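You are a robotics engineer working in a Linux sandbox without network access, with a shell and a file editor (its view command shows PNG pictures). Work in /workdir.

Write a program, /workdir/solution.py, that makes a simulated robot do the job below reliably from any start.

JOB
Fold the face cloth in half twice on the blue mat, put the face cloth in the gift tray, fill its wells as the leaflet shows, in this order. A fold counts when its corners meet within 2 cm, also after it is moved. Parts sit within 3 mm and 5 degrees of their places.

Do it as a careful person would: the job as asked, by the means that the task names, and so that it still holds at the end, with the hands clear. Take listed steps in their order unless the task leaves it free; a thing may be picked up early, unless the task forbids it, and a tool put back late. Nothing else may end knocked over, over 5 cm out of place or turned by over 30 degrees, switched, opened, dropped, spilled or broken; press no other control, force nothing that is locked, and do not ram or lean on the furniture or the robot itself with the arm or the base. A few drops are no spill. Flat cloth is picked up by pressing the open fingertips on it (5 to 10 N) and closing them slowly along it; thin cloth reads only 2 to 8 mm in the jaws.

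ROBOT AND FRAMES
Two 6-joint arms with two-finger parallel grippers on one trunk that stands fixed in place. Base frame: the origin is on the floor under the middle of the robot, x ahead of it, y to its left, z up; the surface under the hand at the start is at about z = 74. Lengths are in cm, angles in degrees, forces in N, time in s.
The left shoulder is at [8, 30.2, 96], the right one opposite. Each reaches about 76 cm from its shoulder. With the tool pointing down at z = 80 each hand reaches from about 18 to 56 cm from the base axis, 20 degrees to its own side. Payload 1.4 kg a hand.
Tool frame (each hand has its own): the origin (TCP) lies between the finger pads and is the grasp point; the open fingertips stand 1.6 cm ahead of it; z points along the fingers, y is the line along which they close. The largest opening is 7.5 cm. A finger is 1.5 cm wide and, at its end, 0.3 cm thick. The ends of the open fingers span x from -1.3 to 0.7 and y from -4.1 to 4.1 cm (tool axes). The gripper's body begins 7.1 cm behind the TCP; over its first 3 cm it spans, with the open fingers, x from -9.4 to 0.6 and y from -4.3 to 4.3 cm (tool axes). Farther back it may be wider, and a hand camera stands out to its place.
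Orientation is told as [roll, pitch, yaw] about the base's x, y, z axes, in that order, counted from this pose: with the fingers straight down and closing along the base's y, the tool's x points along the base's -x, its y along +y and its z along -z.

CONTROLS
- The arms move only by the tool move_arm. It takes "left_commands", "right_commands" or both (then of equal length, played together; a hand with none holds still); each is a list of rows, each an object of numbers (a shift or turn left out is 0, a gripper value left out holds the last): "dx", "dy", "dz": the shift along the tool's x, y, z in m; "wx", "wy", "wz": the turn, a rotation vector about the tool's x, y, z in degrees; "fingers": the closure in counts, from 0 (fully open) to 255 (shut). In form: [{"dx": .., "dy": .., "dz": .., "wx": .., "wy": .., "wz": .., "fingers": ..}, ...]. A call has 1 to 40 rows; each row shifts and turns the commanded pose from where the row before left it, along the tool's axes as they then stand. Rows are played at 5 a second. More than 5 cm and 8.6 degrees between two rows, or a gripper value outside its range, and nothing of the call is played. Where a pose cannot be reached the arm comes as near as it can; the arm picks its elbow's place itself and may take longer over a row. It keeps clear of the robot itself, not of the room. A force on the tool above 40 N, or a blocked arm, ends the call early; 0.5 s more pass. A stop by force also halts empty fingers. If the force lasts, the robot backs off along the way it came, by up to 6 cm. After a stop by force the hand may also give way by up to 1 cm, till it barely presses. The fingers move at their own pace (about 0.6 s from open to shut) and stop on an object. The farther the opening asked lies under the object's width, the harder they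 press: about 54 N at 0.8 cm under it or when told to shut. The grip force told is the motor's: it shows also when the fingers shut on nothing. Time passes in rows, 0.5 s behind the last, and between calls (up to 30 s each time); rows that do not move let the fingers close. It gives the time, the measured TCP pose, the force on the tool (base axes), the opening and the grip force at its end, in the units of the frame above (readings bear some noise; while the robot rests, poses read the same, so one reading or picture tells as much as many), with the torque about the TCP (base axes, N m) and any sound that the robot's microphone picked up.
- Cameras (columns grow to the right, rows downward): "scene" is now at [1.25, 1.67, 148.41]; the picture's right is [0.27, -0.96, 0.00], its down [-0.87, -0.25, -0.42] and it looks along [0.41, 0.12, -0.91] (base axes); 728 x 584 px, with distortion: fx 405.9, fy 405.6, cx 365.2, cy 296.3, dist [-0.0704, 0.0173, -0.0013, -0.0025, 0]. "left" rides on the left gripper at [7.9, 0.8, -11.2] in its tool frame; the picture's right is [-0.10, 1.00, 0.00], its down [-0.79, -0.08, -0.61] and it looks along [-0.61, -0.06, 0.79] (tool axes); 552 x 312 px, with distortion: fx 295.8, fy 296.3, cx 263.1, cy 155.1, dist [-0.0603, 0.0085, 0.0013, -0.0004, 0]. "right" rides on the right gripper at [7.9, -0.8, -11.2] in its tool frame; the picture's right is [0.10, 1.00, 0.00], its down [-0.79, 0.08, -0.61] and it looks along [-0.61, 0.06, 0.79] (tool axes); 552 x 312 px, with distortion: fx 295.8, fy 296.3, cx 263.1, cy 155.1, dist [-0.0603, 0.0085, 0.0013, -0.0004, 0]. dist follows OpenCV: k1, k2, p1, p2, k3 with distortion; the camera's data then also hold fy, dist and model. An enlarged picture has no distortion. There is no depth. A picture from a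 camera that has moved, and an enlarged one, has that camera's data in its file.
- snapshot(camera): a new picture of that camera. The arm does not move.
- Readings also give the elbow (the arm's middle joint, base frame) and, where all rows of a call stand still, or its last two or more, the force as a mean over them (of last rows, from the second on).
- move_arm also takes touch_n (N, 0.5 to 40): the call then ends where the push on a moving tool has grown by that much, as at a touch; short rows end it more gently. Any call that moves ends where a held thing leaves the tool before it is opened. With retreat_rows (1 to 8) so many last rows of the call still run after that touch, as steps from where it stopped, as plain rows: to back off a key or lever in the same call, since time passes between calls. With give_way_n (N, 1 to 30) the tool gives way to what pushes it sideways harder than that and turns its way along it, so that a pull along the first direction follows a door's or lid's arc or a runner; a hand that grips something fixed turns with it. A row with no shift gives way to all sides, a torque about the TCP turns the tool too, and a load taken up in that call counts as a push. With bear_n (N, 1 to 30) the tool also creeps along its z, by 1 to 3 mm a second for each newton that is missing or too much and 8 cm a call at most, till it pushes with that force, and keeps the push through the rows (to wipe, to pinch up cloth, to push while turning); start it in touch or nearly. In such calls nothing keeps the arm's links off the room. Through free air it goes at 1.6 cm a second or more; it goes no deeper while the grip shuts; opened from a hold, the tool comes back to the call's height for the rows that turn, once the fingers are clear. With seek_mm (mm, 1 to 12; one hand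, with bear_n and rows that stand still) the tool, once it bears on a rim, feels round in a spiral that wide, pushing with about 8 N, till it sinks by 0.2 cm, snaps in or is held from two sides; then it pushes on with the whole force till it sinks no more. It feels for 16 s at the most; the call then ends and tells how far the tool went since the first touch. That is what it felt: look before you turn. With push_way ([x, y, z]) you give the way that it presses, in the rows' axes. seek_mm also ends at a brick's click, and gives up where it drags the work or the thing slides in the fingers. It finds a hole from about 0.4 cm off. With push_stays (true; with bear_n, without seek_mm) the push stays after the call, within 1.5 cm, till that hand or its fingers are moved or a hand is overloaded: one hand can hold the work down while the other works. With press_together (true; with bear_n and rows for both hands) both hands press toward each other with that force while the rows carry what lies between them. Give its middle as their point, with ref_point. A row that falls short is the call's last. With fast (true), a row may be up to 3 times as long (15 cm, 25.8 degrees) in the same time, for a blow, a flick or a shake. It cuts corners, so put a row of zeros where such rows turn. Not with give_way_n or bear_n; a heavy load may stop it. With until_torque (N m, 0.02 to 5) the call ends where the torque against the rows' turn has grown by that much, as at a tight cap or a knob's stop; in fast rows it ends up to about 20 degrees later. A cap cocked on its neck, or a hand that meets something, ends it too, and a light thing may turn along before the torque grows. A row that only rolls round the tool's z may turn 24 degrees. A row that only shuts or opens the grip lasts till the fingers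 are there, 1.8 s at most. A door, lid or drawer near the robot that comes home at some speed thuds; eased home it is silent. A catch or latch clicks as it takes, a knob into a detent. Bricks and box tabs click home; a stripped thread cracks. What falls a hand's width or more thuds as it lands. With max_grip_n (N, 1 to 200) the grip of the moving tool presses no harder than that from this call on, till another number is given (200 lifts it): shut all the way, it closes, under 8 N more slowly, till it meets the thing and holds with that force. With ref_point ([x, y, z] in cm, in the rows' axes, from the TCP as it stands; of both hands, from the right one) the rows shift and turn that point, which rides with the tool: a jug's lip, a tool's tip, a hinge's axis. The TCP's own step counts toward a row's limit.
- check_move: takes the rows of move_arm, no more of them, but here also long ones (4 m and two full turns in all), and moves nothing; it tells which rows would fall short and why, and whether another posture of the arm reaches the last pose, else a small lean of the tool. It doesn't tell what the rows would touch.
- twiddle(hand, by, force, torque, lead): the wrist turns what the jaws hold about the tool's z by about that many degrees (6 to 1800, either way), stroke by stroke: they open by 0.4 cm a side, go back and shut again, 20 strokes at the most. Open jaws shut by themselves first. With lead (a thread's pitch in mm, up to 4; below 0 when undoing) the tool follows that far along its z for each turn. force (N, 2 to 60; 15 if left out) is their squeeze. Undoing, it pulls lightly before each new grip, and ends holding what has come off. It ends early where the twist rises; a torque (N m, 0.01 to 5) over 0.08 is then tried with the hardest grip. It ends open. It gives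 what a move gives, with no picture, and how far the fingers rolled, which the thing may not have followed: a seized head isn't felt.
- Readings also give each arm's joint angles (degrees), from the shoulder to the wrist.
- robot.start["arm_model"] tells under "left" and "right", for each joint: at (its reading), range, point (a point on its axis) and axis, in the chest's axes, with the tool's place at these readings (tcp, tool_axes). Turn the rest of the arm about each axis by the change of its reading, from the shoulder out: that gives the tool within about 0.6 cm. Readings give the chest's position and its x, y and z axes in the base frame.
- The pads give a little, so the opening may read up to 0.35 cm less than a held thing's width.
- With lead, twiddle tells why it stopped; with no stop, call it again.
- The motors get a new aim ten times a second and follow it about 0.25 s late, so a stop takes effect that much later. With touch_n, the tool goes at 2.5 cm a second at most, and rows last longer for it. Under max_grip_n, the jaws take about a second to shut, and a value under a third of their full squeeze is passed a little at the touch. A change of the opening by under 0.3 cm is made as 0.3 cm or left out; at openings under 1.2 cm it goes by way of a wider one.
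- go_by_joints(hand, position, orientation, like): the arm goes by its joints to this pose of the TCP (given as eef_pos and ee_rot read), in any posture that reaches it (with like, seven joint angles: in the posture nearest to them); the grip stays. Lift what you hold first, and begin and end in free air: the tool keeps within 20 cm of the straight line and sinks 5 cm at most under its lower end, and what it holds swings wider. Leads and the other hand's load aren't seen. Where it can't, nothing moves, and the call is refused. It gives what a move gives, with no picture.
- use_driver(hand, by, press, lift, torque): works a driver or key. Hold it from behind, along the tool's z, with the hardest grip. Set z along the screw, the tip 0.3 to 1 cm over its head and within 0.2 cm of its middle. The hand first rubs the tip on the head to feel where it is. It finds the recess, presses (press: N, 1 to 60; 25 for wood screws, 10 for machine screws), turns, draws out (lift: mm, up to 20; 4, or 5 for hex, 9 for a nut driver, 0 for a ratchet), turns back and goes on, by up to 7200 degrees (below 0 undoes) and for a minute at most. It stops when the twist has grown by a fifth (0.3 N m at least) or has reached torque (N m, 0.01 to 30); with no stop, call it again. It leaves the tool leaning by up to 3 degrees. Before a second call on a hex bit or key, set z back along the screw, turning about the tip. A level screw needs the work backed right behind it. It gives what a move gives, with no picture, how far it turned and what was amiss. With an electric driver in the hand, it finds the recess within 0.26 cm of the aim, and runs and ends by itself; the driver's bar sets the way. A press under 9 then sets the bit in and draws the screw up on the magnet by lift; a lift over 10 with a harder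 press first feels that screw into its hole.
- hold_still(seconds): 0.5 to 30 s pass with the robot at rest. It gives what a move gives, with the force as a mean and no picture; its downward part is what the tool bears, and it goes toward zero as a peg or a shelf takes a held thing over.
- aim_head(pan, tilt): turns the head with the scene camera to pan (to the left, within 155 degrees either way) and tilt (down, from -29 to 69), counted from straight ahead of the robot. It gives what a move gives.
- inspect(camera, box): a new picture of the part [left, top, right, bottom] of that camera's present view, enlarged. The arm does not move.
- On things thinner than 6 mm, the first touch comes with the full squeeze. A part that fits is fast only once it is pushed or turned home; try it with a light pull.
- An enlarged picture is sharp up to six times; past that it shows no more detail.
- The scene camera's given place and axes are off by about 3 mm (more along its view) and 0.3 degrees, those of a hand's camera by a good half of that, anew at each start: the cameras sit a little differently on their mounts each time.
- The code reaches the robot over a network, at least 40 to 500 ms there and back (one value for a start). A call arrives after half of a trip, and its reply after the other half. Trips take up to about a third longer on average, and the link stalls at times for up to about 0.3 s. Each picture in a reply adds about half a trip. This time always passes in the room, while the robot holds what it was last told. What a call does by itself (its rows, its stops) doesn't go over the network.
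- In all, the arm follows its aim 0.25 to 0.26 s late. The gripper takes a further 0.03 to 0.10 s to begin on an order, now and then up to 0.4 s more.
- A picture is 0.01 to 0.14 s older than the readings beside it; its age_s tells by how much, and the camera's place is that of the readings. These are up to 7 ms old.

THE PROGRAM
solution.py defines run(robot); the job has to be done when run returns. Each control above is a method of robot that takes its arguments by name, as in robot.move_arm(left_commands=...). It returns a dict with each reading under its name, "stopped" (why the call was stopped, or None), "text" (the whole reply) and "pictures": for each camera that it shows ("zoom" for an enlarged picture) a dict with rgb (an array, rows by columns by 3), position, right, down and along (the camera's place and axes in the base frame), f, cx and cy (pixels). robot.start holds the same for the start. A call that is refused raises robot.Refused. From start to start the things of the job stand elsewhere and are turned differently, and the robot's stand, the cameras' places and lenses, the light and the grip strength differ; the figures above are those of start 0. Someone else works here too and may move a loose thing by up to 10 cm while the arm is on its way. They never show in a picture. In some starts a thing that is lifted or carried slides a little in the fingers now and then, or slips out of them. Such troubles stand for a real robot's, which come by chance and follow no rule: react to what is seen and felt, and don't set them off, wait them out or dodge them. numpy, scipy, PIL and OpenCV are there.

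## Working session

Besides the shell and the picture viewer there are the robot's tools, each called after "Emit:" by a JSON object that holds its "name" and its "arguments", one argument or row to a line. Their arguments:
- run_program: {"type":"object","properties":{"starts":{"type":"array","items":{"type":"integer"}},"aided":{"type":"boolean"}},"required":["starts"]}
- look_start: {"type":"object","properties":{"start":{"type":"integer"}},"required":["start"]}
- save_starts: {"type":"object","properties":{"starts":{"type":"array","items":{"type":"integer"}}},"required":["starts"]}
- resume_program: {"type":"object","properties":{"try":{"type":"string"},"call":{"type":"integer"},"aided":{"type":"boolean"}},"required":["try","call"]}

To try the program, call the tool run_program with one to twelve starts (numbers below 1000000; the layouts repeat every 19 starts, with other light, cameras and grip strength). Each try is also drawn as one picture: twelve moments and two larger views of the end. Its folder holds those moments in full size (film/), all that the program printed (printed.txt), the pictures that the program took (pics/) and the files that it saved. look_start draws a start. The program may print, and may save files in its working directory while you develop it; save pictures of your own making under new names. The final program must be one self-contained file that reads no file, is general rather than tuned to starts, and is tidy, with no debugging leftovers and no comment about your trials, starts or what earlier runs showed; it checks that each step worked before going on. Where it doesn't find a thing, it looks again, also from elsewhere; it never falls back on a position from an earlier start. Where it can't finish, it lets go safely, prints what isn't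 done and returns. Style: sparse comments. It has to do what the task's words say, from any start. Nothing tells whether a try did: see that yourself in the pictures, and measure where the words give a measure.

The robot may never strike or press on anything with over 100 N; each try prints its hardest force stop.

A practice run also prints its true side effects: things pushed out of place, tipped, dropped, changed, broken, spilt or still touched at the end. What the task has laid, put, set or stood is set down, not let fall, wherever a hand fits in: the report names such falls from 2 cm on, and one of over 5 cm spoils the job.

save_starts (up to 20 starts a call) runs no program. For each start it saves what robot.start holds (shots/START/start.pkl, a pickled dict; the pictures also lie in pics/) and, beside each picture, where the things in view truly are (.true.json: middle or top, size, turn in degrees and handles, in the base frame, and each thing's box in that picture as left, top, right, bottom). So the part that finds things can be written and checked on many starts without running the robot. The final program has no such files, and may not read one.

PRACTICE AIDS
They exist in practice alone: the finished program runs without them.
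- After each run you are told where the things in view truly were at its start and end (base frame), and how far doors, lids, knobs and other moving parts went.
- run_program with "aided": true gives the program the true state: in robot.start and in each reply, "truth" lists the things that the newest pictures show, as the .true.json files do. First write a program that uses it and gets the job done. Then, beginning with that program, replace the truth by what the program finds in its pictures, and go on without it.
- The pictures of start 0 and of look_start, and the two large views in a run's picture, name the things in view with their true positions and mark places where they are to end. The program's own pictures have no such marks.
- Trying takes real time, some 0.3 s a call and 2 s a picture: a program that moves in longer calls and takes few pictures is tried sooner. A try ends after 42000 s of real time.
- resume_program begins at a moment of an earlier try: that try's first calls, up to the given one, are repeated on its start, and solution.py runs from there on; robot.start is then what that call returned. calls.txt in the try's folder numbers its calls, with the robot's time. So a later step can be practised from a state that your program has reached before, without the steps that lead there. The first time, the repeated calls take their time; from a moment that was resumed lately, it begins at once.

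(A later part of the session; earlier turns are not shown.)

```bash
cd /workdir; cp solution.py old/sol_026.py; for s in 57 58 59 60 61 62; do mkdir -p data/r026_$s; cp runs/026_start$s/*.pkl runs/026_start$s/log.txt data/r026_$s/; echo "--- $s"; grep -E "== (fold|to_tray)" runs/026_start$s/log.txt | sed -E 's/\[\[.*\]\]//' ; done
```

```text
--- 57
 148/ 730 == fold_once  o0.52 t75.9 1 2-1(0.9 -1.0) 3-0(-1.4 -1.3) max 1.9
 181/ 970 == fold_twice  o0.27 t77.3 1 1-0(-1.3 1.7) 2-1(0.5 -1.1) 3-0(-1.5 -0.7) 3-2(-0.6 -1.3) max 2.4
 221/1380 == to_tray  o0.26 t78.7 1 1-0(0.2 -2.4) 2-1(0.0 1.4) 3-0(0.6 0.5) 3-2(0.4 1.6) max 3.0
--- 58
 154/ 765 == fold_once  o0.52 t75.8 1 2-1(1.0 -0.6) 3-0(-1.0 -0.9) max 1.3
 193/1058 == fold_twice  o0.27 t77.2 1 1-0(-0.4 0.6) 2-1(0.6 -0.7) 3-0(-0.6 -1.0) 3-2(-0.9 -0.9) max 1.6
 236/1505 == to_tray  o0.26 t77.6 1 1-0(-0.6 0.3) 2-1(-0.6 0.9) 3-0(-0.1 1.3) 3-2(1.1 0.0) max 1.8
--- 59
 244/1192 == fold_once  o0.52 t75.9 -1 2-1(-0.4 0.7) 3-0(0.9 0.6) max 1.1
 285/1470 == fold_twice  o0.27 t77.5 -1 1-0(0.1 -1.1) 2-1(0.6 1.8) 3-0(0.7 0.5) 3-2(-0.0 -0.1) max 1.8
 343/2003 == to_tray  o0.27 t77.9 -1 1-0(-0.5 -1.5) 2-1(0.6 2.0) 3-0(0.2 0.8) 3-2(0.1 0.3) max 2.4
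--- 60
 152/ 758 == fold_once  o0.52 t75.7 1 2-1(0.6 -1.5) 3-0(-1.5 -1.7) max 2.3
 193/1067 == fold_twice  o0.27 t77.3 1 1-0(-1.0 -0.1) 2-1(0.4 -1.4) 3-0(-1.5 -1.1) 3-2(-0.9 0.4) max 1.9
 234/1490 == to_tray  o0.27 t77.8 1 1-0(0.8 -0.4) 2-1(-0.5 1.6) 3-0(1.3 1.0) 3-2(1.0 -0.3) max 1.7
--- 61
 169/ 814 == fold_once  o0.52 t75.8 1 2-1(1.2 -1.0) 3-0(-1.0 -1.0) max 1.6
 206/1057 == fold_twice  o0.27 t79.4 1 1-0(-0.7 -4.6) 2-1(0.7 -1.1) 3-0(-1.0 -7.1) 3-2(-1.0 -1.5) max 7.2
 244/1474 == to_tray  o0.27 t77.4 1 1-0(-0.5 -2.5) 2-1(-0.3 1.8) 3-0(0.4 0.8) 3-2(1.2 1.6) max 3.4
--- 62
 195/ 938 == fold_once  o0.52 t75.7 1 2-1(0.5 -0.7) 3-0(-1.1 -0.8) max 1.4
 237/1212 == fold_twice  o0.27 t77.1 1 1-0(-0.9 0.1) 2-1(0.2 -0.7) 3-0(-0.8 -1.3) 3-2(-0.0 -0.7) max 1.5
 294/1728 == to_tray  o0.27 t77.6 1 1-0(1.3 -0.2) 2-1(-0.5 1.0) 3-0(0.9 1.4) 3-2(0.1 0.6) max 1.6
```

```bash
cd /workdir; for s in 57 58 60 62; do echo "--- $s"; grep -E "PLAN|PRINT|seat|< try_well" runs/026_start$s/log.txt | cut -c1-170 | sed -E 's/ +/ /g'; done
```

```text
--- 57
 221/1392 PLAN tin [43. 42.4 75.4] tilt 0 s1.38 [43.1 42.6 75.4] t0 y86.0 -> left yaw 45 lean 40 w4.6 fit 0.9 None
 258/1505 < try_well True
 269/1533 seat tin in 1.37 free 1.38 d[ 0 -1 0] t1 [56.3 -7.9 75.9] t0 y12.0 WELL[ 1 -1]
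 269/1547 PLAN fizzer [44.4 63.3 76.5] tilt 0 s1.37 [44.4 63.6 76.5] t0 y33.0 -> left yaw 0 lean 10 w3.8 fit 1.0 [32.5 9. 75.6]
 307/1663 PLAN fizzer [32.7 9.1 75.6] tilt 0 s1.36 [32.6 9.1 75.6] t0 y33.0 -> right yaw 150 lean 20 w3.8 fit 1.0 None
 343/1772 < try_well True
 350/1795 seat fizzer in 1.38 free 1.40 d[-1 -1 1] t3 [ 56.6 -14.3 76.1] t0 y-72.0 WELL[-1 -2]
 350/1809 PLAN bottle [40.8 49.7 78.7] tilt 0 s1.25 [40.7 49.9 78.7] t0 y-36.0 -> left yaw 0 lean 30 w3.2 fit 0.9 None
 384/1921 < try_well True
 394/1954 seat bottle in 1.33 free 1.35 d[ 3 -1 -3] t2 [55.8 -1.8 78.3] t0 y-66.0 WELL[2 0]
 394/1968 PLAN brush [48.9 44.1 76.2] tilt 9 s1.18 [48.8 44.1 76.2] t8 y-83.0 -> left yaw 278 lean 10 w2.6 fit 1.0 [32.5 9. 75.8]
 434/2094 PLAN brush [32.2 8.8 75.6] tilt 0 s1.13 [32.3 9. 75.7] t0 y-74.0 -> right yaw 106 lean 10 w2.6 fit 1.0 None
 464/2201 < try_well True
 472/2232 seat brush in 1.26 free 1.31 d[ 3 -2 -11] t13 [ 50.4 -13.1 76.2] t0 y-85.0 WELL[-1 0]
 472/2244 PLAN soap [51.5 63.8 77.2] tilt 0 s1.22 [51.5 64. 77.2] t0 y-8.0 -> left yaw 352 lean 30 w2.4 fit 0.9 None
 491/2291 PRINT stopped in row 3 (left hand): the held thing left the tool; the commanded pose is now the measured one; trying again
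 498/2325 PLAN soap [47.5 71.6 76.3] tilt 0 s1.32 [47.5 71.8 76.3] t180 y-12.0 -> left yaw 438 lean 30 w6.4 fit 0.9 None
 537/2455 < try_well False
 543/2484 < try_well False
 548/2512 < try_well True
 558/2544 seat soap in 1.29 free 1.34 d[ 5 -2 -3] t5 [49.8 -3.9 76.8] t180 y-85.0 WELL[ 1 -2]
 558/2547 seat tin in 1.37 free 1.37 d[ 0 -1 1] t1 [56.3 -8. 75.9] t0 y12.0 WELL[ 1 -2]
 558/2552 seat fizzer in 1.38 free 1.39 d[-1 -1 1] t2 [ 56.7 -14.3 76.1] t0 y-72.0 WELL[ 0 -2]
 558/2556 seat bottle in 1.30 free 1.33 d[ 6 -1 -6] t2 [55.8 -1.9 78.3] t0 y-66.0 WELL[ 2 -1]
 558/2561 seat brush in 1.27 free 1.33 d[ 4 -1 -11] t10 [ 50.4 -13.1 76.2] t0 y-85.0 WELL[-1 0]
 558/2561 PRINT The cloth is folded and in the tray, and the wells are filled.
--- 58
 236/1519 PLAN tin [29.6 50.2 76.3] tilt 0 s1.36 [29.3 50.2 76.3] t0 y160.0 -> left yaw 0 lean 30 w4.6 fit 0.9 None
 274/1618 < try_well True
 286/1651 seat tin in 1.35 free 1.37 d[-1 0 0] t1 [ 47.5 -12.7 75.9] t0 y130.0 WELL[0 0]
 286/1668 PLAN fizzer [21.9 63.4 76.5] tilt 0 s1.33 [21.6 63.4 76.5] t0 y139.0 -> left yaw 0 lean 40 w3.8 fit 0.6 None
 310/1723 PRINT stopped in row 5 (left hand): the held thing left the tool; the commanded pose is now the measured one; trying again
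 316/1753 PLAN fizzer [21.1 63.6 76.5] tilt 0 s1.33 [20.8 63.6 76.5] t0 y138.0 -> left yaw 0 lean 40 w3.8 fit 0.6 None
 358/1900 < try_well True
 369/1936 seat fizzer in 1.39 free 1.40 d[-1 0 1] t2 [ 48.1 -19.2 76.1] t0 y93.0 WELL[ 1 -1]
 369/1952 PLAN bottle [31.2 39.9 77.8] tilt 0 s1.20 [30.9 39.8 77.8] t0 y45.0 -> left yaw 60 lean 30 w3.2 fit 1.0 None
 404/2070 < try_well True
 415/2107 seat bottle in 1.34 free 1.36 d[ 2 -1 -5] t1 [47.4 -6.8 78.3] t0 y-57.0 WELL[0 0]
 415/2124 PLAN brush [43. 44. 76.3] tilt 12 s1.22 [42.6 43.8 76.4] t10 y56.0 -> left yaw 56 lean 10 w2.6 fit 0.9 [32.5 9. 75.8]
 451/2253 PLAN brush [32.9 8.7 75.6] tilt 0 s1.13 [32.4 8.5 75.7] t0 y59.0 -> right yaw 59 lean 10 w2.6 fit 1.0 None
 482/2352 < try_well True
 489/2377 seat brush in 1.28 free 1.26 d[ 4 -3 -8] t6 [ 42. -17.9 76.2] t0 y93.0 WELL[2 0]
 489/2390 PLAN soap [44.9 64.4 77.2] tilt 0 s1.20 [44.6 64.3 77.2] t0 y126.0 -> left yaw 397 lean 20 w6.4 fit 0.9 None
 528/2535 < try_well False
 535/2570 < try_well False
 539/2591 < try_well False
 543/2613 < try_well False
 547/2637 < try_well False
 556/2684 < try_well False
 565/2724 < try_well False
 565/2724 PRINT the soap did not go into its well; trying again
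 588/2822 < try_well True
 598/2861 seat soap in 1.31 free 1.35 d[ 4 -1 -3] t6 [41.5 -8.5 76.8] t0 y93.0 WELL[1 2]
 598/2865 seat tin in 1.35 free 1.37 d[-2 0 1] t1 [ 47.7 -12.9 75.9] t0 y130.0 WELL[-1 0]
 598/2869 seat fizzer in 1.39 free 1.40 d[-1 0 1] t2 [ 48.1 -19.3 76.1] t0 y92.0 WELL[ 0 -1]
 598/2874 seat bottle in 1.31 free 1.33 d[ 4 -1 -8] t0 [47.4 -6.8 78.3] t0 y-57.0 WELL[-1 1]
 598/2878 seat brush in 1.29 free 1.32 d[ 2 -2 -5] t5 [ 42. -17.9 76.2] t0 y93.0 WELL[1 1]
 598/2878 PRINT The cloth is folded and in the tray, and the wells are filled.
--- 60
 234/1504 PLAN tin [25. 39.9 76. ] tilt 20 s1.36 [24.8 39.6 76. ] t21 y166.0 -> left yaw 90 lean 10 w4.6 fit 1.0 [35.5 9. 75.4]
 272/1620 PLAN tin [35.2 8.8 75.4] tilt 0 s1.35 [35.2 8.6 75.4] t0 y152.0 -> right yaw 0 lean 10 w4.6 fit 1.0 None
 306/1717 < try_well True
 312/1740 seat tin in 1.37 free 1.38 d[0 1 0] t2 [ 50.5 -18.9 75.9] t0 y150.0 WELL[0 3]
 312/1756 PLAN fizzer [33.6 61.3 76.1] tilt 18 s1.36 [33.1 61. 76.1] t20 y176.0 -> left yaw 90 lean 10 w3.8 fit 1.0 [35.5 9. 75.6]
 324/1774 PRINT the fizzer is not where it was; trying again
 331/1808 PLAN fizzer [39.6 65.1 75.6] tilt 0 s1.39 [39.1 64.7 75.6] t0 y-143.0 -> left yaw 0 lean 10 w3.8 fit 1.0 [32.5 9. 75.6]
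 374/1953 PLAN fizzer [32.4 8.6 75.6] tilt 0 s1.37 [32.3 8.3 75.6] t0 y-144.0 -> right yaw 0 lean 10 w3.8 fit 1.0 None
 407/2061 < try_well True
 413/2083 seat fizzer in 1.38 free 1.40 d[-2 1 0] t2 [ 48.7 -25.1 76.1] t0 y-114.0 WELL[-2 2]
 413/2100 PLAN bottle [29.1 32.5 77.8] tilt 0 s1.16 [28.8 32.2 77.8] t0 y-138.0 -> left yaw 45 lean 10 w3.2 fit 1.0 [32.5 9. 77.8]
 452/2246 PLAN bottle [32.1 8.5 77.8] tilt 0 s1.15 [31.9 8.3 77.8] t0 y-138.0 -> right yaw 60 lean 10 w3.2 fit 1.0 None
 489/2372 < try_well True
 496/2395 seat bottle in 1.34 free 1.37 d[ 0 -2 -2] t1 [ 51.9 -13.4 78.3] t0 y177.0 WELL[-1 0]
 496/2410 PLAN brush [38.1 33. 75.6] tilt 0 s1.20 [37.7 32.6 75.7] t0 y-44.0 -> left yaw 316 lean 10 w2.6 fit 1.0 [32.5 9. 75.8]
 534/2540 PLAN brush [32.5 8.8 75.6] tilt 0 s1.07 [32.1 8.7 75.7] t0 y-43.0 -> right yaw 137 lean 10 w2.6 fit 1.0 None
 568/2652 < try_well True
 575/2678 seat brush in 1.35 free 1.35 d[ 1 -1 -4] t4 [ 43.3 -22.1 76.2] t0 y-106.0 WELL[0 2]
 575/2693 PLAN soap [46.1 56. 77.2] tilt 0 s1.21 [45.6 55.7 77.2] t0 y-45.0 -> left yaw 404 lean 40 w6.4 fit 0.9 None
 612/2805 < try_well True
 622/2841 seat soap in 1.31 free 1.36 d[-1 1 5] t5 [ 45.7 -13. 76.8] t0 y-104.0 WELL[-1 2]
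 622/2844 seat tin in 1.36 free 1.38 d[0 1 0] t2 [ 50.5 -18.9 75.9] t0 y150.0 WELL[0 3]
 622/2848 seat fizzer in 1.38 free 1.40 d[-2 0 0] t2 [ 48.7 -25.1 76.1] t0 y-114.0 WELL[-2 2]
 622/2852 seat bottle in 1.33 free 1.35 d[ 2 -2 -4] t1 [ 51.9 -13.4 78.3] t0 y177.0 WELL[-1 0]
 622/2856 seat brush in 1.34 free 1.34 d[ 1 -3 -11] t17 [ 43.3 -22.1 76.2] t0 y-106.0 WELL[0 2]
 622/2856 PRINT The cloth is folded and in the tray, and the wells are filled.
--- 62
 294/1747 PLAN tin [37.1 38.4 75.4] tilt 0 s1.38 [37.2 38.8 75.4] t0 y-76.0 -> left yaw 30 lean 30 w4.6 fit 0.9 None
 336/1863 < try_well True
 348/1902 seat tin in 1.36 free 1.38 d[1 0 0] t2 [51.6 -8.5 75.9] t0 y-134.0 WELL[1 0]
 348/1922 PLAN fizzer [20.2 68.1 76. ] tilt 18 s1.34 [20.2 68.6 76.1] t19 y-158.0 -> left yaw 0 lean 10 w3.8 fit 1.0 [32.5 12. 75.6]
 396/2074 PLAN fizzer [32.5 12.1 75.6] tilt 0 s1.37 [32.3 12.3 75.6] t0 y-159.0 -> right yaw 0 lean 10 w3.8 fit 1.0 None
 409/2106 PRINT the fizzer is not where it was; trying again
 418/2169 PLAN fizzer [23.1 9.1 75.6] tilt 0 s1.33 [22.9 9.3 75.6] t0 y-161.0 -> right yaw 90 lean 10 w3.8 fit 1.0 None
 465/2302 < try_well True
 472/2328 seat fizzer in 1.38 free 1.40 d[-2 1 1] t3 [ 50.9 -14.7 76.1] t0 y154.0 WELL[-2 1]
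 472/2347 PLAN bottle [24.5 37.1 77.8] tilt 0 s1.18 [24.4 37.4 77.8] t0 y-69.0 -> left yaw 90 lean 30 w3.2 fit 1.0 None
 512/2470 < try_well True
 523/2512 seat bottle in 1.35 free 1.36 d[ 3 0 -6] t0 [51.8 -2.4 78.3] t0 y174.0 WELL[-1 1]
 523/2532 PLAN brush [43.8 47.1 76.5] tilt 0 s1.15 [43.8 47.4 76.6] t0 y7.0 -> left yaw 7 lean 40 w2.6 fit 0.9 None
 573/2693 < try_well True
 585/2729 seat brush in 1.36 free 1.37 d[ 0 -2 0] t2 [ 45.1 -12.9 76.2] t0 y-94.0 WELL[0 0]
 585/2745 PLAN soap [41.6 60.4 77.2] tilt 0 s1.16 [41.7 60.8 77.2] t0 y-74.0 -> left yaw 107 lean 20 w2.4 fit 0.9 None
 633/2880 < try_well True
 644/2918 seat soap in 1.32 free 1.35 d[-1 0 5] t6 [45.8 -3.5 76.8] t0 y86.0 WELL[1 0]
 644/2923 seat tin in 1.36 free 1.37 d[-1 0 1] t0 [51.6 -8.5 75.9] t0 y-134.0 WELL[1 0]
 644/2927 seat fizzer in 1.38 free 1.39 d[-1 0 0] t2 [ 50.9 -14.7 76.1] t0 y154.0 WELL[-2 1]
 644/2932 seat bottle in 1.31 free 1.33 d[ 4 0 -6] t1 [51.8 -2.4 78.3] t0 y174.0 WELL[-1 1]
 644/2936 seat brush in 1.36 free 1.37 d[ 0 -2 0] t3 [ 45.1 -12.9 76.2] t0 y-94.0 WELL[0 0]
 644/2936 PRINT The cloth is folded and in the tray, and the wells are filled.
```

```bash
cd /workdir; grep -n "PLAN brush" runs/026_start61/log.txt | head -3; awk '/PLAN brush/{n++} n>=1 && n<=4' runs/026_start61/log.txt | grep -v wood | cut -c1-150 | sed -E 's/ +/ /g' | head -75
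```

```text
258: 412/2037 PLAN brush [34.4 36.6 76.5] tilt 0 s1.22 [34.5 36.7 76.6] t0 y157.0 -> left yaw 336 lean 10 w2.6 fit 1.0 [32.5  9.  75.8]
278: 444/2156 PLAN brush [28.4 -9.6 78.6] tilt 101 s1.08 [37.5 22.6 75.7] t0 y160.0 -> left yaw 364 lean 0 w3.5 fit 0.4 [32.5  9.  75.3]
295: 480/2256 PLAN brush [27.9 -9.7 78.6] tilt 101 s1.09 [37.5 22.6 75.7] t0 y160.0 -> left yaw 365 lean -5 w3.5 fit 0.4 [32.5  9.  75.3]
 412/2037 PLAN brush [34.4 36.6 76.5] tilt 0 s1.22 [34.5 36.7 76.6] t0 y157.0 -> left yaw 336 lean 10 w2.6 fit 1.0 [32.5 9. 75.8]
 420/2049 1r l[-1. 62.3 99.6] e[-1 0 6] Fz-2 o4.38 [34.5 36.7 76.6] t0 y157.0
 426/2065 24r l[32.7 37. 83.7] e[-3 -2 1] Fz0 o4.38 [34.5 36.7 76.6] t0 y157.0
 426/2067 pick d[-10 6 0] r[-2 1 -1] s1.26 [34.5 36.7 76.6] t0 y157.0
 428/2071 2r l[32.2 37.3 81.2] e[-2 -2 1] Fz2 o4.38 [34.5 36.7 76.6] t0 y157.0
 429/2073 1r l[32.3 37.6 81. ] e[-1 0 -1] Fz1 o4.38 [34.5 36.7 76.6] t0 y157.0
 429/2075 pick d[-1 1 0] r[1 2 0] s1.16 [34.5 36.7 76.6] t0 y157.0
 430/2079 1r l[32.6 37.6 79.4] e[0 1 0] Fz2 o4.38 [34.5 36.7 76.6] t0 y157.0
 432/2083 2r l[32.9 37.4 77.6] e[ 0 0 -1] Fz1 o4.38 [34.5 36.7 76.6] t0 y157.0
 433/2089 1r max_grip_n l[32.9 37.4 77.6] e[ 0 0 -1] Fz2 o2.52 [34.5 36.9 76.6] t0 y156.0
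 434/2092 1r l[32.9 37.5 78.7] e[ 0 1 -1] Fz-2 o2.52 [34.5 36.9 77.7] t0 y156.0
 437/2102 12r stopped in row 7 (left hand): the held thing left the tool; the commanded pose is now the measured one l[35.4 18.4 78.9] e[0 0 0] Fz0
 437/2102 TEXT time: 436.8 | left_eef_pos: [36.45, 17.96, 79.39] | left_ee_rot: [2.0, -10.4, -36.2] | left_force: [-1.3, 1.8, 0.1] | left_ft_torque: [
 437/2102 PRINT stopped in row 7 (left hand): the held thing left the tool; the commanded pose is now the measured one; trying again
 437/2102 > back_off
 438/2106 1r l[35.4 18.3 78.9] e[0 0 0] Fz-1 o1.50 [37.5 22.6 75.7] t0 y160.0
 439/2110 4r l[34.9 18.6 84.8] e[-1 0 -1] Fz-2 o1.50 [37.5 22.6 75.7] t0 y160.0
 444/2124 20r l[-0.8 62.2 99.2] e[ 1 -1 2] Fz-2 o1.50 [37.5 22.6 75.7] t0 y160.0
 444/2156 PLAN brush [28.4 -9.6 78.6] tilt 101 s1.08 [37.5 22.6 75.7] t0 y160.0 -> left yaw 364 lean 0 w3.5 fit 0.4 [32.5 9. 75.3]
 454/2166 1r l[-0.8 62.1 99.2] e[ 0 -1 2] Fz1 o5.28 [37.5 22.6 75.7] t0 y160.0
 462/2187 32r l[28.4 -7.8 85.6] e[2 2 2] Fz-1 o5.28 [37.5 22.6 75.7] t0 y160.0
 462/2189 pick d[ 7 10 0] r[ 0 0 -1] s0.97 [37.5 22.6 75.7] t0 y160.0
 464/2194 2r l[29. -7.4 83.2] e[2 1 3] Fz1 o5.28 [37.5 22.6 75.7] t0 y160.0
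 464/2197 1r l[28.9 -7.4 82.9] e[1 1 0] Fz1 o5.28 [37.5 22.6 75.7] t0 y160.0
 464/2199 pick d[-3 -1 0] r[1 2 5] s0.86 [37.5 22.6 75.7] t0 y160.0
 466/2204 1r l[28.5 -7.9 81.2] e[0 1 0] Fz2 o5.28 [37.5 22.6 75.7] t0 y160.0
 468/2207 2r l[28.4 -8.2 79.4] e[0 1 0] Fz0 o5.28 [37.5 22.6 75.7] t0 y160.0
 470/2215 1r max_grip_n l[28.4 -8.2 79.4] e[-1 1 -1] Fz1 o0.00 [37.5 22.6 75.7] t0 y160.0
 470/2215 PRINT the fingers did not close on the brush; trying again
 470/2215 > back_off
 471/2218 1r l[28.4 -8.2 79.4] e[0 0 0] Fz1 o1.50 [37.5 22.6 75.7] t0 y160.0
 473/2222 4r l[28.6 -7.7 85. ] e[ 1 -1 -3] Fz-3 o1.50 [37.5 22.6 75.7] t0 y160.0
 480/2241 32r l[-0.6 62.6 99. ] e[3 3 0] Fz-1 o1.50 [37.5 22.6 75.7] t0 y160.0
 480/2256 PLAN brush [27.9 -9.7 78.6] tilt 101 s1.09 [37.5 22.6 75.7] t0 y160.0 -> left yaw 365 lean -5 w3.5 fit 0.4 [32.5 9. 75.3]
 486/2264 1r l[-0.6 62.5 99. ] e[2 2 0] Fz-1 o5.28 [37.5 22.6 75.7] t0 y160.0
 493/2282 32r l[27.9 -8.1 85.3] e[-4 0 0] Fz0 o5.28 [37.5 22.6 75.7] t0 y160.0
 493/2284 pick d[12 10 0] r[ 1 0 -2] s0.98 [37.5 22.6 75.7] t0 y160.0
 493/2284 PRINT the brush is not where it was; trying again
 493/2284 > back_off
 495/2288 1r l[27.9 -8.2 85.3] e[ 0 -1 0] Fz0 o6.79 [37.5 22.6 75.7] t0 y160.0
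 497/2292 3r l[28.2 -7.8 90.9] e[ 0 -2 -3] Fz-1 o6.79 [37.5 22.6 75.7] t0 y160.0
 504/2311 32r l[-0.5 62.4 99. ] e[4 2 0] Fz-1 o6.79 [37.5 22.6 75.7] t0 y160.0
 504/2326 PLAN brush [28.1 -9.6 78.8] tilt 101 s1.07 [37.5 22.6 75.7] t0 y160.0 -> left yaw 364 lean 0 w3.5 fit 0.6 [32.5 9. 75.3]
 510/2337 1r l[-0.6 62.4 99. ] e[3 1 0] Fz0 o5.32 [37.5 22.6 75.7] t0 y160.0
 518/2356 32r l[27.9 -8. 85.5] e[-3 0 0] Fz2 o5.32 [37.5 22.6 75.7] t0 y160.0
 518/2358 pick d[ 8 10 0] r[ 1 0 -3] s0.99 [37.5 22.6 75.7] t0 y160.0
 520/2363 2r l[28.6 -7.6 83.2] e[-3 -1 2] Fz2 o5.32 [37.5 22.6 75.7] t0 y160.0
 520/2366 1r l[29. -7.5 82.9] e[ 1 1 -1] Fz1 o5.32 [37.5 22.6 75.7] t0 y160.0
 520/2368 pick d[1 2 0] r[1 1 3] s0.86 [37.5 22.6 75.7] t0 y160.0
 522/2371 1r l[29. -7.7 81.4] e[2 0 1] Fz1 o5.32 [37.5 22.6 75.7] t0 y160.0
 523/2372 1r l[28.8 -7.6 81.2] e[ 0 1 -1] Fz1 o5.32 [37.5 22.6 75.7] t0 y160.0
 524/2375 2r l[28.7 -7.9 79.5] e[ 0 1 -1] Fz2 o5.32 [37.5 22.6 75.7] t0 y160.0
 527/2381 1r max_grip_n l[28.6 -8. 79.4] e[-1 1 -2] Fz1 o0.00 [37.5 22.6 75.7] t0 y160.0
 527/2381 PRINT the fingers did not close on the brush; trying again
 527/2381 > back_off
 528/2384 1r l[28.6 -8. 79.4] e[0 0 0] Fz0 o1.50 [37.5 22.6 75.7] t0 y160.0
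 529/2387 4r l[28.8 -7.4 85.2] e[-1 0 -2] Fz-2 o1.50 [37.5 22.6 75.7] t0 y160.0
 537/2405 32r l[-0.4 62.5 99. ] e[5 2 0] Fz-3 o1.50 [37.5 22.6 75.7] t0 y160.0
```

```bash
cd /workdir; grep -E "PLAN|PRINT|seat|< try_well|pick |wood Tray" runs/026_start59/log.txt | awk '!/wood/ || $0 ~ /0\.[0-6][0-9]$/' | cut -c1-160 | sed -E 's/ +/ /g' | head -70
```

```text
 171/ 585 wood Tray [33.6 2. 6.3] 0.00
 171/ 593 wood Tray [29.2 72.2 0.2] 0.40
 210/ 934 wood Tray [33.6 2. 6.3] 0.00
 210/ 956 wood Tray [ 35.4 -4.9 184.2] 0.13
 244/1196 wood Tray [34.8 3.8 -0.1] 0.07
 322/1767 wood Tray [29.4 -5.3 4.8] 0.00
 322/1804 wood Tray [35.4 63.5 5.1] 0.17
 328/1872 wood Tray [29.4 -5.3 4.8] 0.00
 328/1913 wood Tray [35.4 63.5 5.1] 0.17
 343/2022 PLAN tin [34.4 51.3 75.4] tilt 0 s1.35 [34.3 51. 75.4] t0 y40.0 -> left yaw 45 lean 10 w4.6 fit 0.9 None
 358/2050 pick d[-3 0 0] r[ 1 -1 0] s1.20 [34.3 51. 75.4] t0 y40.0
 362/2062 pick d[0 1 0] r[ 0 -1 1] s1.20 [34.3 51. 75.4] t0 y40.0
 386/2164 < try_well True
 396/2200 seat tin in 1.36 free 1.37 d[-1 -1 2] t2 [41.7 -4.5 75.9] t0 y-35.0 WELL[-1 -2]
 396/2222 PLAN fizzer [31. 70.3 76.5] tilt 0 s1.33 [30.9 69.9 76.5] t0 y87.0 -> left yaw 0 lean 20 w3.8 fit 0.9 None
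 411/2249 pick d[-5 0 0] r[ 0 -1 -1] s1.23 [30.9 69.9 76.5] t0 y87.0
 414/2259 pick d[-1 0 0] r[ 0 -1 0] s1.21 [30.9 69.9 76.5] t0 y87.0
 504/2622 < try_well False
 557/2832 < try_well False
 609/3025 < try_well False
 662/3238 < try_well False
 714/3413 < try_well False
 768/3555 < try_well False
 819/3714 < try_well False
 819/3714 PRINT the fizzer did not go into its well; trying again
 848/3815 PLAN fizzer [38. 14.9 75.8] tilt 90 s0.90 [38.1 14.7 75.6] t0 y101.0 -> left yaw 18 lean 40 w3.8 fit 0.3 [32.5 15. 75.6]
 867/3855 pick d[-10 -2 -1] r[1 0 0] s0.88 [38.1 14.7 75.6] t0 y101.0
 870/3864 pick d[ 7 3 -3] r[ 2 -3 2] s0.86 [38.1 14.7 75.6] t0 y101.0
 870/3864 PRINT the fizzer is not where it was; trying again
 879/3899 PLAN fizzer [37.9 14.9 75.8] tilt 90 s0.90 [38.1 14.7 75.6] t0 y101.0 -> left yaw 19 lean 40 w3.8 fit 0.3 [32.5 15. 75.6]
 901/3928 pick d[-6 0 -2] r[1 1 2] s0.88 [38.1 14.7 75.6] t0 y101.0
 905/3934 pick d[ 7 2 -3] r[ 2 -3 0] s0.88 [38.1 14.7 75.6] t0 y101.0
 905/3934 PRINT the fizzer is not where it was; trying again
 915/3969 PLAN fizzer [37.9 14.9 75.8] tilt 90 s0.89 [38.1 14.7 75.6] t0 y101.0 -> left yaw 19 lean 40 w3.8 fit 0.3 [32.5 15. 75.6]
 936/3998 pick d[-13 -3 -2] r[ 0 -7 0] s0.83 [38.1 14.7 75.6] t0 y101.0
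 940/4005 pick d[ 9 4 -2] r[ 2 -1 2] s0.85 [38.1 14.7 75.6] t0 y101.0
 940/4005 PRINT the fizzer is not where it was; trying again
 949/4054 PLAN fizzer [38. 14.9 75.8] tilt 90 s0.90 [38.1 14.7 75.6] t0 y101.0 -> left yaw 19 lean 40 w3.8 fit 0.3 [32.5 15. 75.6]
 972/4098 pick d[-7 -1 -2] r[2 1 1] s0.86 [38.1 14.7 75.6] t0 y101.0
 975/4107 pick d[ 6 2 -3] r[ 1 -2 1] s0.90 [38.1 14.7 75.6] t0 y101.0
 975/4107 PRINT the fizzer is not where it was; trying again
 985/4150 PLAN fizzer [38. 14.9 75.8] tilt 90 s0.89 [38.1 14.7 75.6] t0 y101.0 -> left yaw 19 lean 40 w3.8 fit 0.3 [32.5 15. 75.6]
1005/4180 pick d[-6 0 -2] r[2 2 2] s0.90 [38.1 14.7 75.6] t0 y101.0
1008/4188 pick d[ 5 1 -2] r[ 3 -1 0] s0.84 [38.1 14.7 75.6] t0 y101.0
1035/4279 PLAN fizzer [32.4 15.7 75.6] tilt 0 s1.02 [32.2 15.5 75.9] t91 y134.0 -> right yaw 60 lean 10 w3.8 fit 0.9 None
1048/4306 pick d[4 9 0] r[-3 2 1] s1.04 [32.2 15.5 75.9] t91 y134.0
1052/4317 pick d[-1 1 0] r[-1 0 2] s1.12 [32.2 15.5 75.9] t91 y134.0
1084/4453 < try_well False
1099/4525 < try_well False
1112/4587 < try_well False
1127/4670 < try_well False
1141/4758 < try_well False
1156/4838 < try_well False
1167/4907 PRINT stopped in row 10 (right hand): the force on the tool passed its limit at 49 N (the readings are from after the stop); the commanded pose is now
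1196/5038 PLAN fizzer [29.6 10.1 75.6] tilt 0 s0.98 [29.3 9.7 75.8] t91 y149.0 -> right yaw 30 lean 10 w3.8 fit 1.0 None
1209/5063 pick d[4 4 0] r[0 0 1] s0.95 [29.3 9.7 75.8] t91 y149.0
1213/5073 pick d[ 1 -1 0] r[-3 -2 -2] s0.97 [29.3 9.7 75.8] t91 y149.0
1219/5088 PRINT the fingers did not close on the fizzer; trying again
1227/5130 PLAN fizzer [29.6 10. 75.6] tilt 0 s0.99 [29.3 9.6 75.8] t91 y149.0 -> right yaw 90 lean 10 w3.8 fit 1.0 None
1241/5162 pick d[-1 6 0] r[-2 -3 -4] s0.90 [29.3 9.6 75.8] t91 y149.0
1244/5174 pick d[-1 1 0] r[-1 0 -1] s0.92 [29.3 9.6 75.8] t91 y149.0
1250/5188 PRINT the fingers did not close on the fizzer; trying again
1258/5230 PLAN fizzer [29.8 10. 75.6] tilt 0 s0.98 [29.5 9.7 75.9] t91 y149.0 -> right yaw 60 lean 10 w3.8 fit 1.0 None
1271/5259 pick d[2 7 0] r[-1 1 -2] s1.01 [29.5 9.7 75.9] t91 y149.0
1274/5266 pick d[ 0 -1 0] r[ 1 0 -2] s1.05 [29.5 9.7 75.9] t91 y149.0
1301/5373 < try_well True
1308/5400 seat fizzer in 1.16 free 1.19 d[0 1 1] t7 [ 42.4 -10.7 76.6] t91 y134.0 WELL[2 2]
1308/5419 PLAN bottle [38.5 64.7 78.7] tilt 0 s1.33 [38.3 64.3 78.7] t0 y126.0 -> left yaw 0 lean 10 w3.2 fit 1.0 None
1322/5444 pick d[-3 2 -1] r[-1 0 3] s1.20 [38.3 64.3 78.7] t0 y126.0
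1325/5455 pick d[ 2 -1 0] r[0 0 3] s1.20 [38.3 64.3 78.7] t0 y126.0
```

```bash
cd /workdir; awk '/PLAN fizzer/{n++} n==1' runs/026_start59/log.txt | cut -c1-170 | sed -E 's/ +/ /g' | sed -n '12,34p;$p'; awk '/PLAN fizzer/{n++} n==1' runs/026_start59/log.txt | tail -9 | cut -c1-170 | sed -E 's/ +/ /g';  grep -E "PLAN|PRINT|seat|< try_well|wood Tray" runs/026_start59/log.txt | awk '/PLAN bottle/{f=1} f' | cut -c1-150 | sed -E 's/ +/ /g' | head -44 | tail -28
```

```text
 433/2330 46r l[42.2 -9.9 81.6] e[0 0 3] Fz1 o3.60 [ 42.5 -10.6 80.1] t2 y41.0 WELL[2 0]
 433/2333 feel d[-9 2 31] r[ 0 -46 -1] s1.16 [ 42.5 -10.6 80.1] t2 y41.0 WELL[2 0]
 433/2334 tray x[ 0.3 0.2 -0.2 0. 0.1 0. ] sd[3.4 2.9 2.9 1.2 1.1 0.6]
 433/2334 well d[-14 10 -16] r[ 0 45 0] s0.00 [ 42.5 -10.6 80.1] t2 y41.0 WELL[2 0]
 440/2354 21r l[38.8 -6.1 82.2] e[-44 52 -10] Fz-0 o3.60 [38.8 -6.7 80.5] t12 y41.0
 440/2357 feel d[ 5 -2 -18] r[ 0 -22 1] s1.26 [38.8 -6.7 80.5] t12 y41.0
 440/2357 tray x[ 0. 0. -0.1 -0. -0. -0. ] sd[1.3 1.4 1. 0.5 0.5 0.3]
 440/2357 well d[ 34 -37 -33] r[-1 56 -1] s0.00 [38.8 -6.7 80.5] t12 y41.0
 452/2402 43r l[35.2 -2.3 80.8] e[-87 94 6] Fz-1 o3.60 [35.2 -2.8 79. ] t20 y42.0
 452/2402 > try_well
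 464/2456 53r l[35.2 -2.3 80.8] e[-86 94 7] Fz-1 o3.60 [35.2 -2.7 79.1] t20 y42.0
 477/2507 53r l[35.3 -2.2 80.8] e[-86 95 6] Fz-1 o3.60 [35.2 -2.7 79.1] t20 y42.0
 489/2561 53r l[35.3 -2.2 80.8] e[-86 95 6] Fz-2 o3.60 [35.3 -2.7 79. ] t20 y42.0
 502/2611 53r l[35.2 -2.3 80.9] e[-87 94 7] Fz-1 o3.60 [35.2 -2.7 79.2] t20 y42.0
 504/2622 8r bear_n l[35.3 -2.4 79.5] e[0 0 0] Fz1 o3.60 [35.3 -2.8 77.9] t20 y42.0
 504/2622 < try_well False
 504/2622 > try_well
 517/2676 54r l[35.3 -2.3 80.5] e[-88 96 3] Fz-1 o3.60 [35.3 -2.7 78.8] t20 y42.0
 530/2720 54r l[35.3 -2.3 80.9] e[-88 95 7] Fz-2 o3.60 [35.3 -2.8 79.2] t19 y42.0
 542/2769 53r l[35.3 -2.3 80.7] e[-88 95 6] Fz-0 o3.60 [35.3 -2.8 79. ] t19 y42.0
 555/2821 53r l[35.3 -2.3 80.8] e[-88 95 6] Fz-1 o3.60 [35.3 -2.8 79.1] t19 y41.0
 557/2832 8r bear_n l[35.4 -2.4 79.4] e[0 0 0] Fz1 o3.60 [35.4 -2.8 77.8] t19 y41.0
 557/2832 < try_well False
 848/3800 wood Board [ 33.6 65. -84.9] 0.96
 833/3762 feel d[ 2 0 -5] r[ 1 -26 0] s0.83 [37.6 14.6 78.4] t23 y101.0
 836/3769 4r l[37.7 14.8 78.5] e[0 1 2] Fz-0 o3.60 [38.4 14.6 77.3] t2 y101.0
 837/3773 1r l[37.7 14.6 78.2] e[0 0 0] Fz1 o3.60 [38.4 14.6 77. ] t3 y101.0
 840/3780 6r bear_n l[37.6 14.7 77.5] e[0 0 0] Fz0 o3.60 [38.3 14.7 76.2] t3 y101.0
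 841/3783 1r l[37.6 14.7 77.4] e[ 0 0 -1] Fz0 o5.59 [38.1 14.7 75.6] t0 y101.0
 842/3786 4r l[36.9 14.3 83.2] e[ 1 -1 -2] Fz-0 o5.59 [38.1 14.7 75.6] t0 y101.0
 848/3795 22r l[-1.4 62.3 99. ] e[-5 0 0] Fz-2 o5.59 [38.1 14.7 75.6] t0 y101.0
 848/3798 wood Tray [29.4 -5.3 4.8] 0.85
 848/3800 wood Board [ 33.6 65. -84.9] 0.96
1468/6168 PLAN brush [33.5 15.1 75.6] tilt 0 s1.35 [33.2 14.8 75.7] t0 y30.0 -> left yaw 29 lean 10 w2.6 fit 0.9 None
1508/6330 < try_well True
1519/6371 wood Tray [29.4 -5.3 4.3] 0.65
1519/6374 seat brush in 1.30 free 1.36 d[ 1 -4 -8] t7 [35.9 -9.9 76.2] t0 y-85.0 WELL[-1 -1]
1519/6378 wood Tray [29.4 -5.3 4.3] 0.66
1519/6393 PLAN soap [43. 75. 77.2] tilt 0 s1.26 [42.8 74.5 77.2] t0 y-133.0 -> left yaw 47 lean 30 w2.4 fit 1.0 None
1562/6541 < try_well True
1575/6591 wood Tray [29.4 -5.4 4.3] 0.51
1575/6602 wood Tray [35.4 63.5 5.1] 0.17
1575/6614 wood Tray [29.2 -5.3 4.3] 0.54
1575/6624 wood Tray [4611.8 471.7 5.3] 0.00
1575/6635 wood Tray [29.5 -5.5 4.4] 0.53
1575/6643 wood Tray [35.4 63.2 5.2] 0.17
1575/6650 PRINT the tray is not to be seen; trying again
1575/6653 wood Tray [29.4 -5.3 4.4] 0.51
1575/6660 wood Tray [35.4 63.5 5.1] 0.17
1575/6669 wood Tray [29.2 -5.3 4.3] 0.54
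1575/6677 wood Tray [35.2 63.6 5.1] 0.16
1575/6686 wood Tray [29.5 -5.5 4.4] 0.52
1575/6693 wood Tray [35.5 63.2 5.2] 0.17
1575/6699 PRINT the tray is not to be seen; trying again
1575/6701 wood Tray [29.4 -5.3 4.4] 0.50
1575/6709 wood Tray [ 30.4 63. 185.2] 0.22
1575/6717 wood Tray [29.2 -5.3 4.3] 0.53
1575/6725 wood Tray [35.9 64. 5.1] 0.09
1575/6734 wood Tray [29.5 -5.5 4.4] 0.53
1575/6741 wood Tray [35.5 63.2 5.2] 0.17
1575/6748 PRINT the tray is not to be seen; trying again
```

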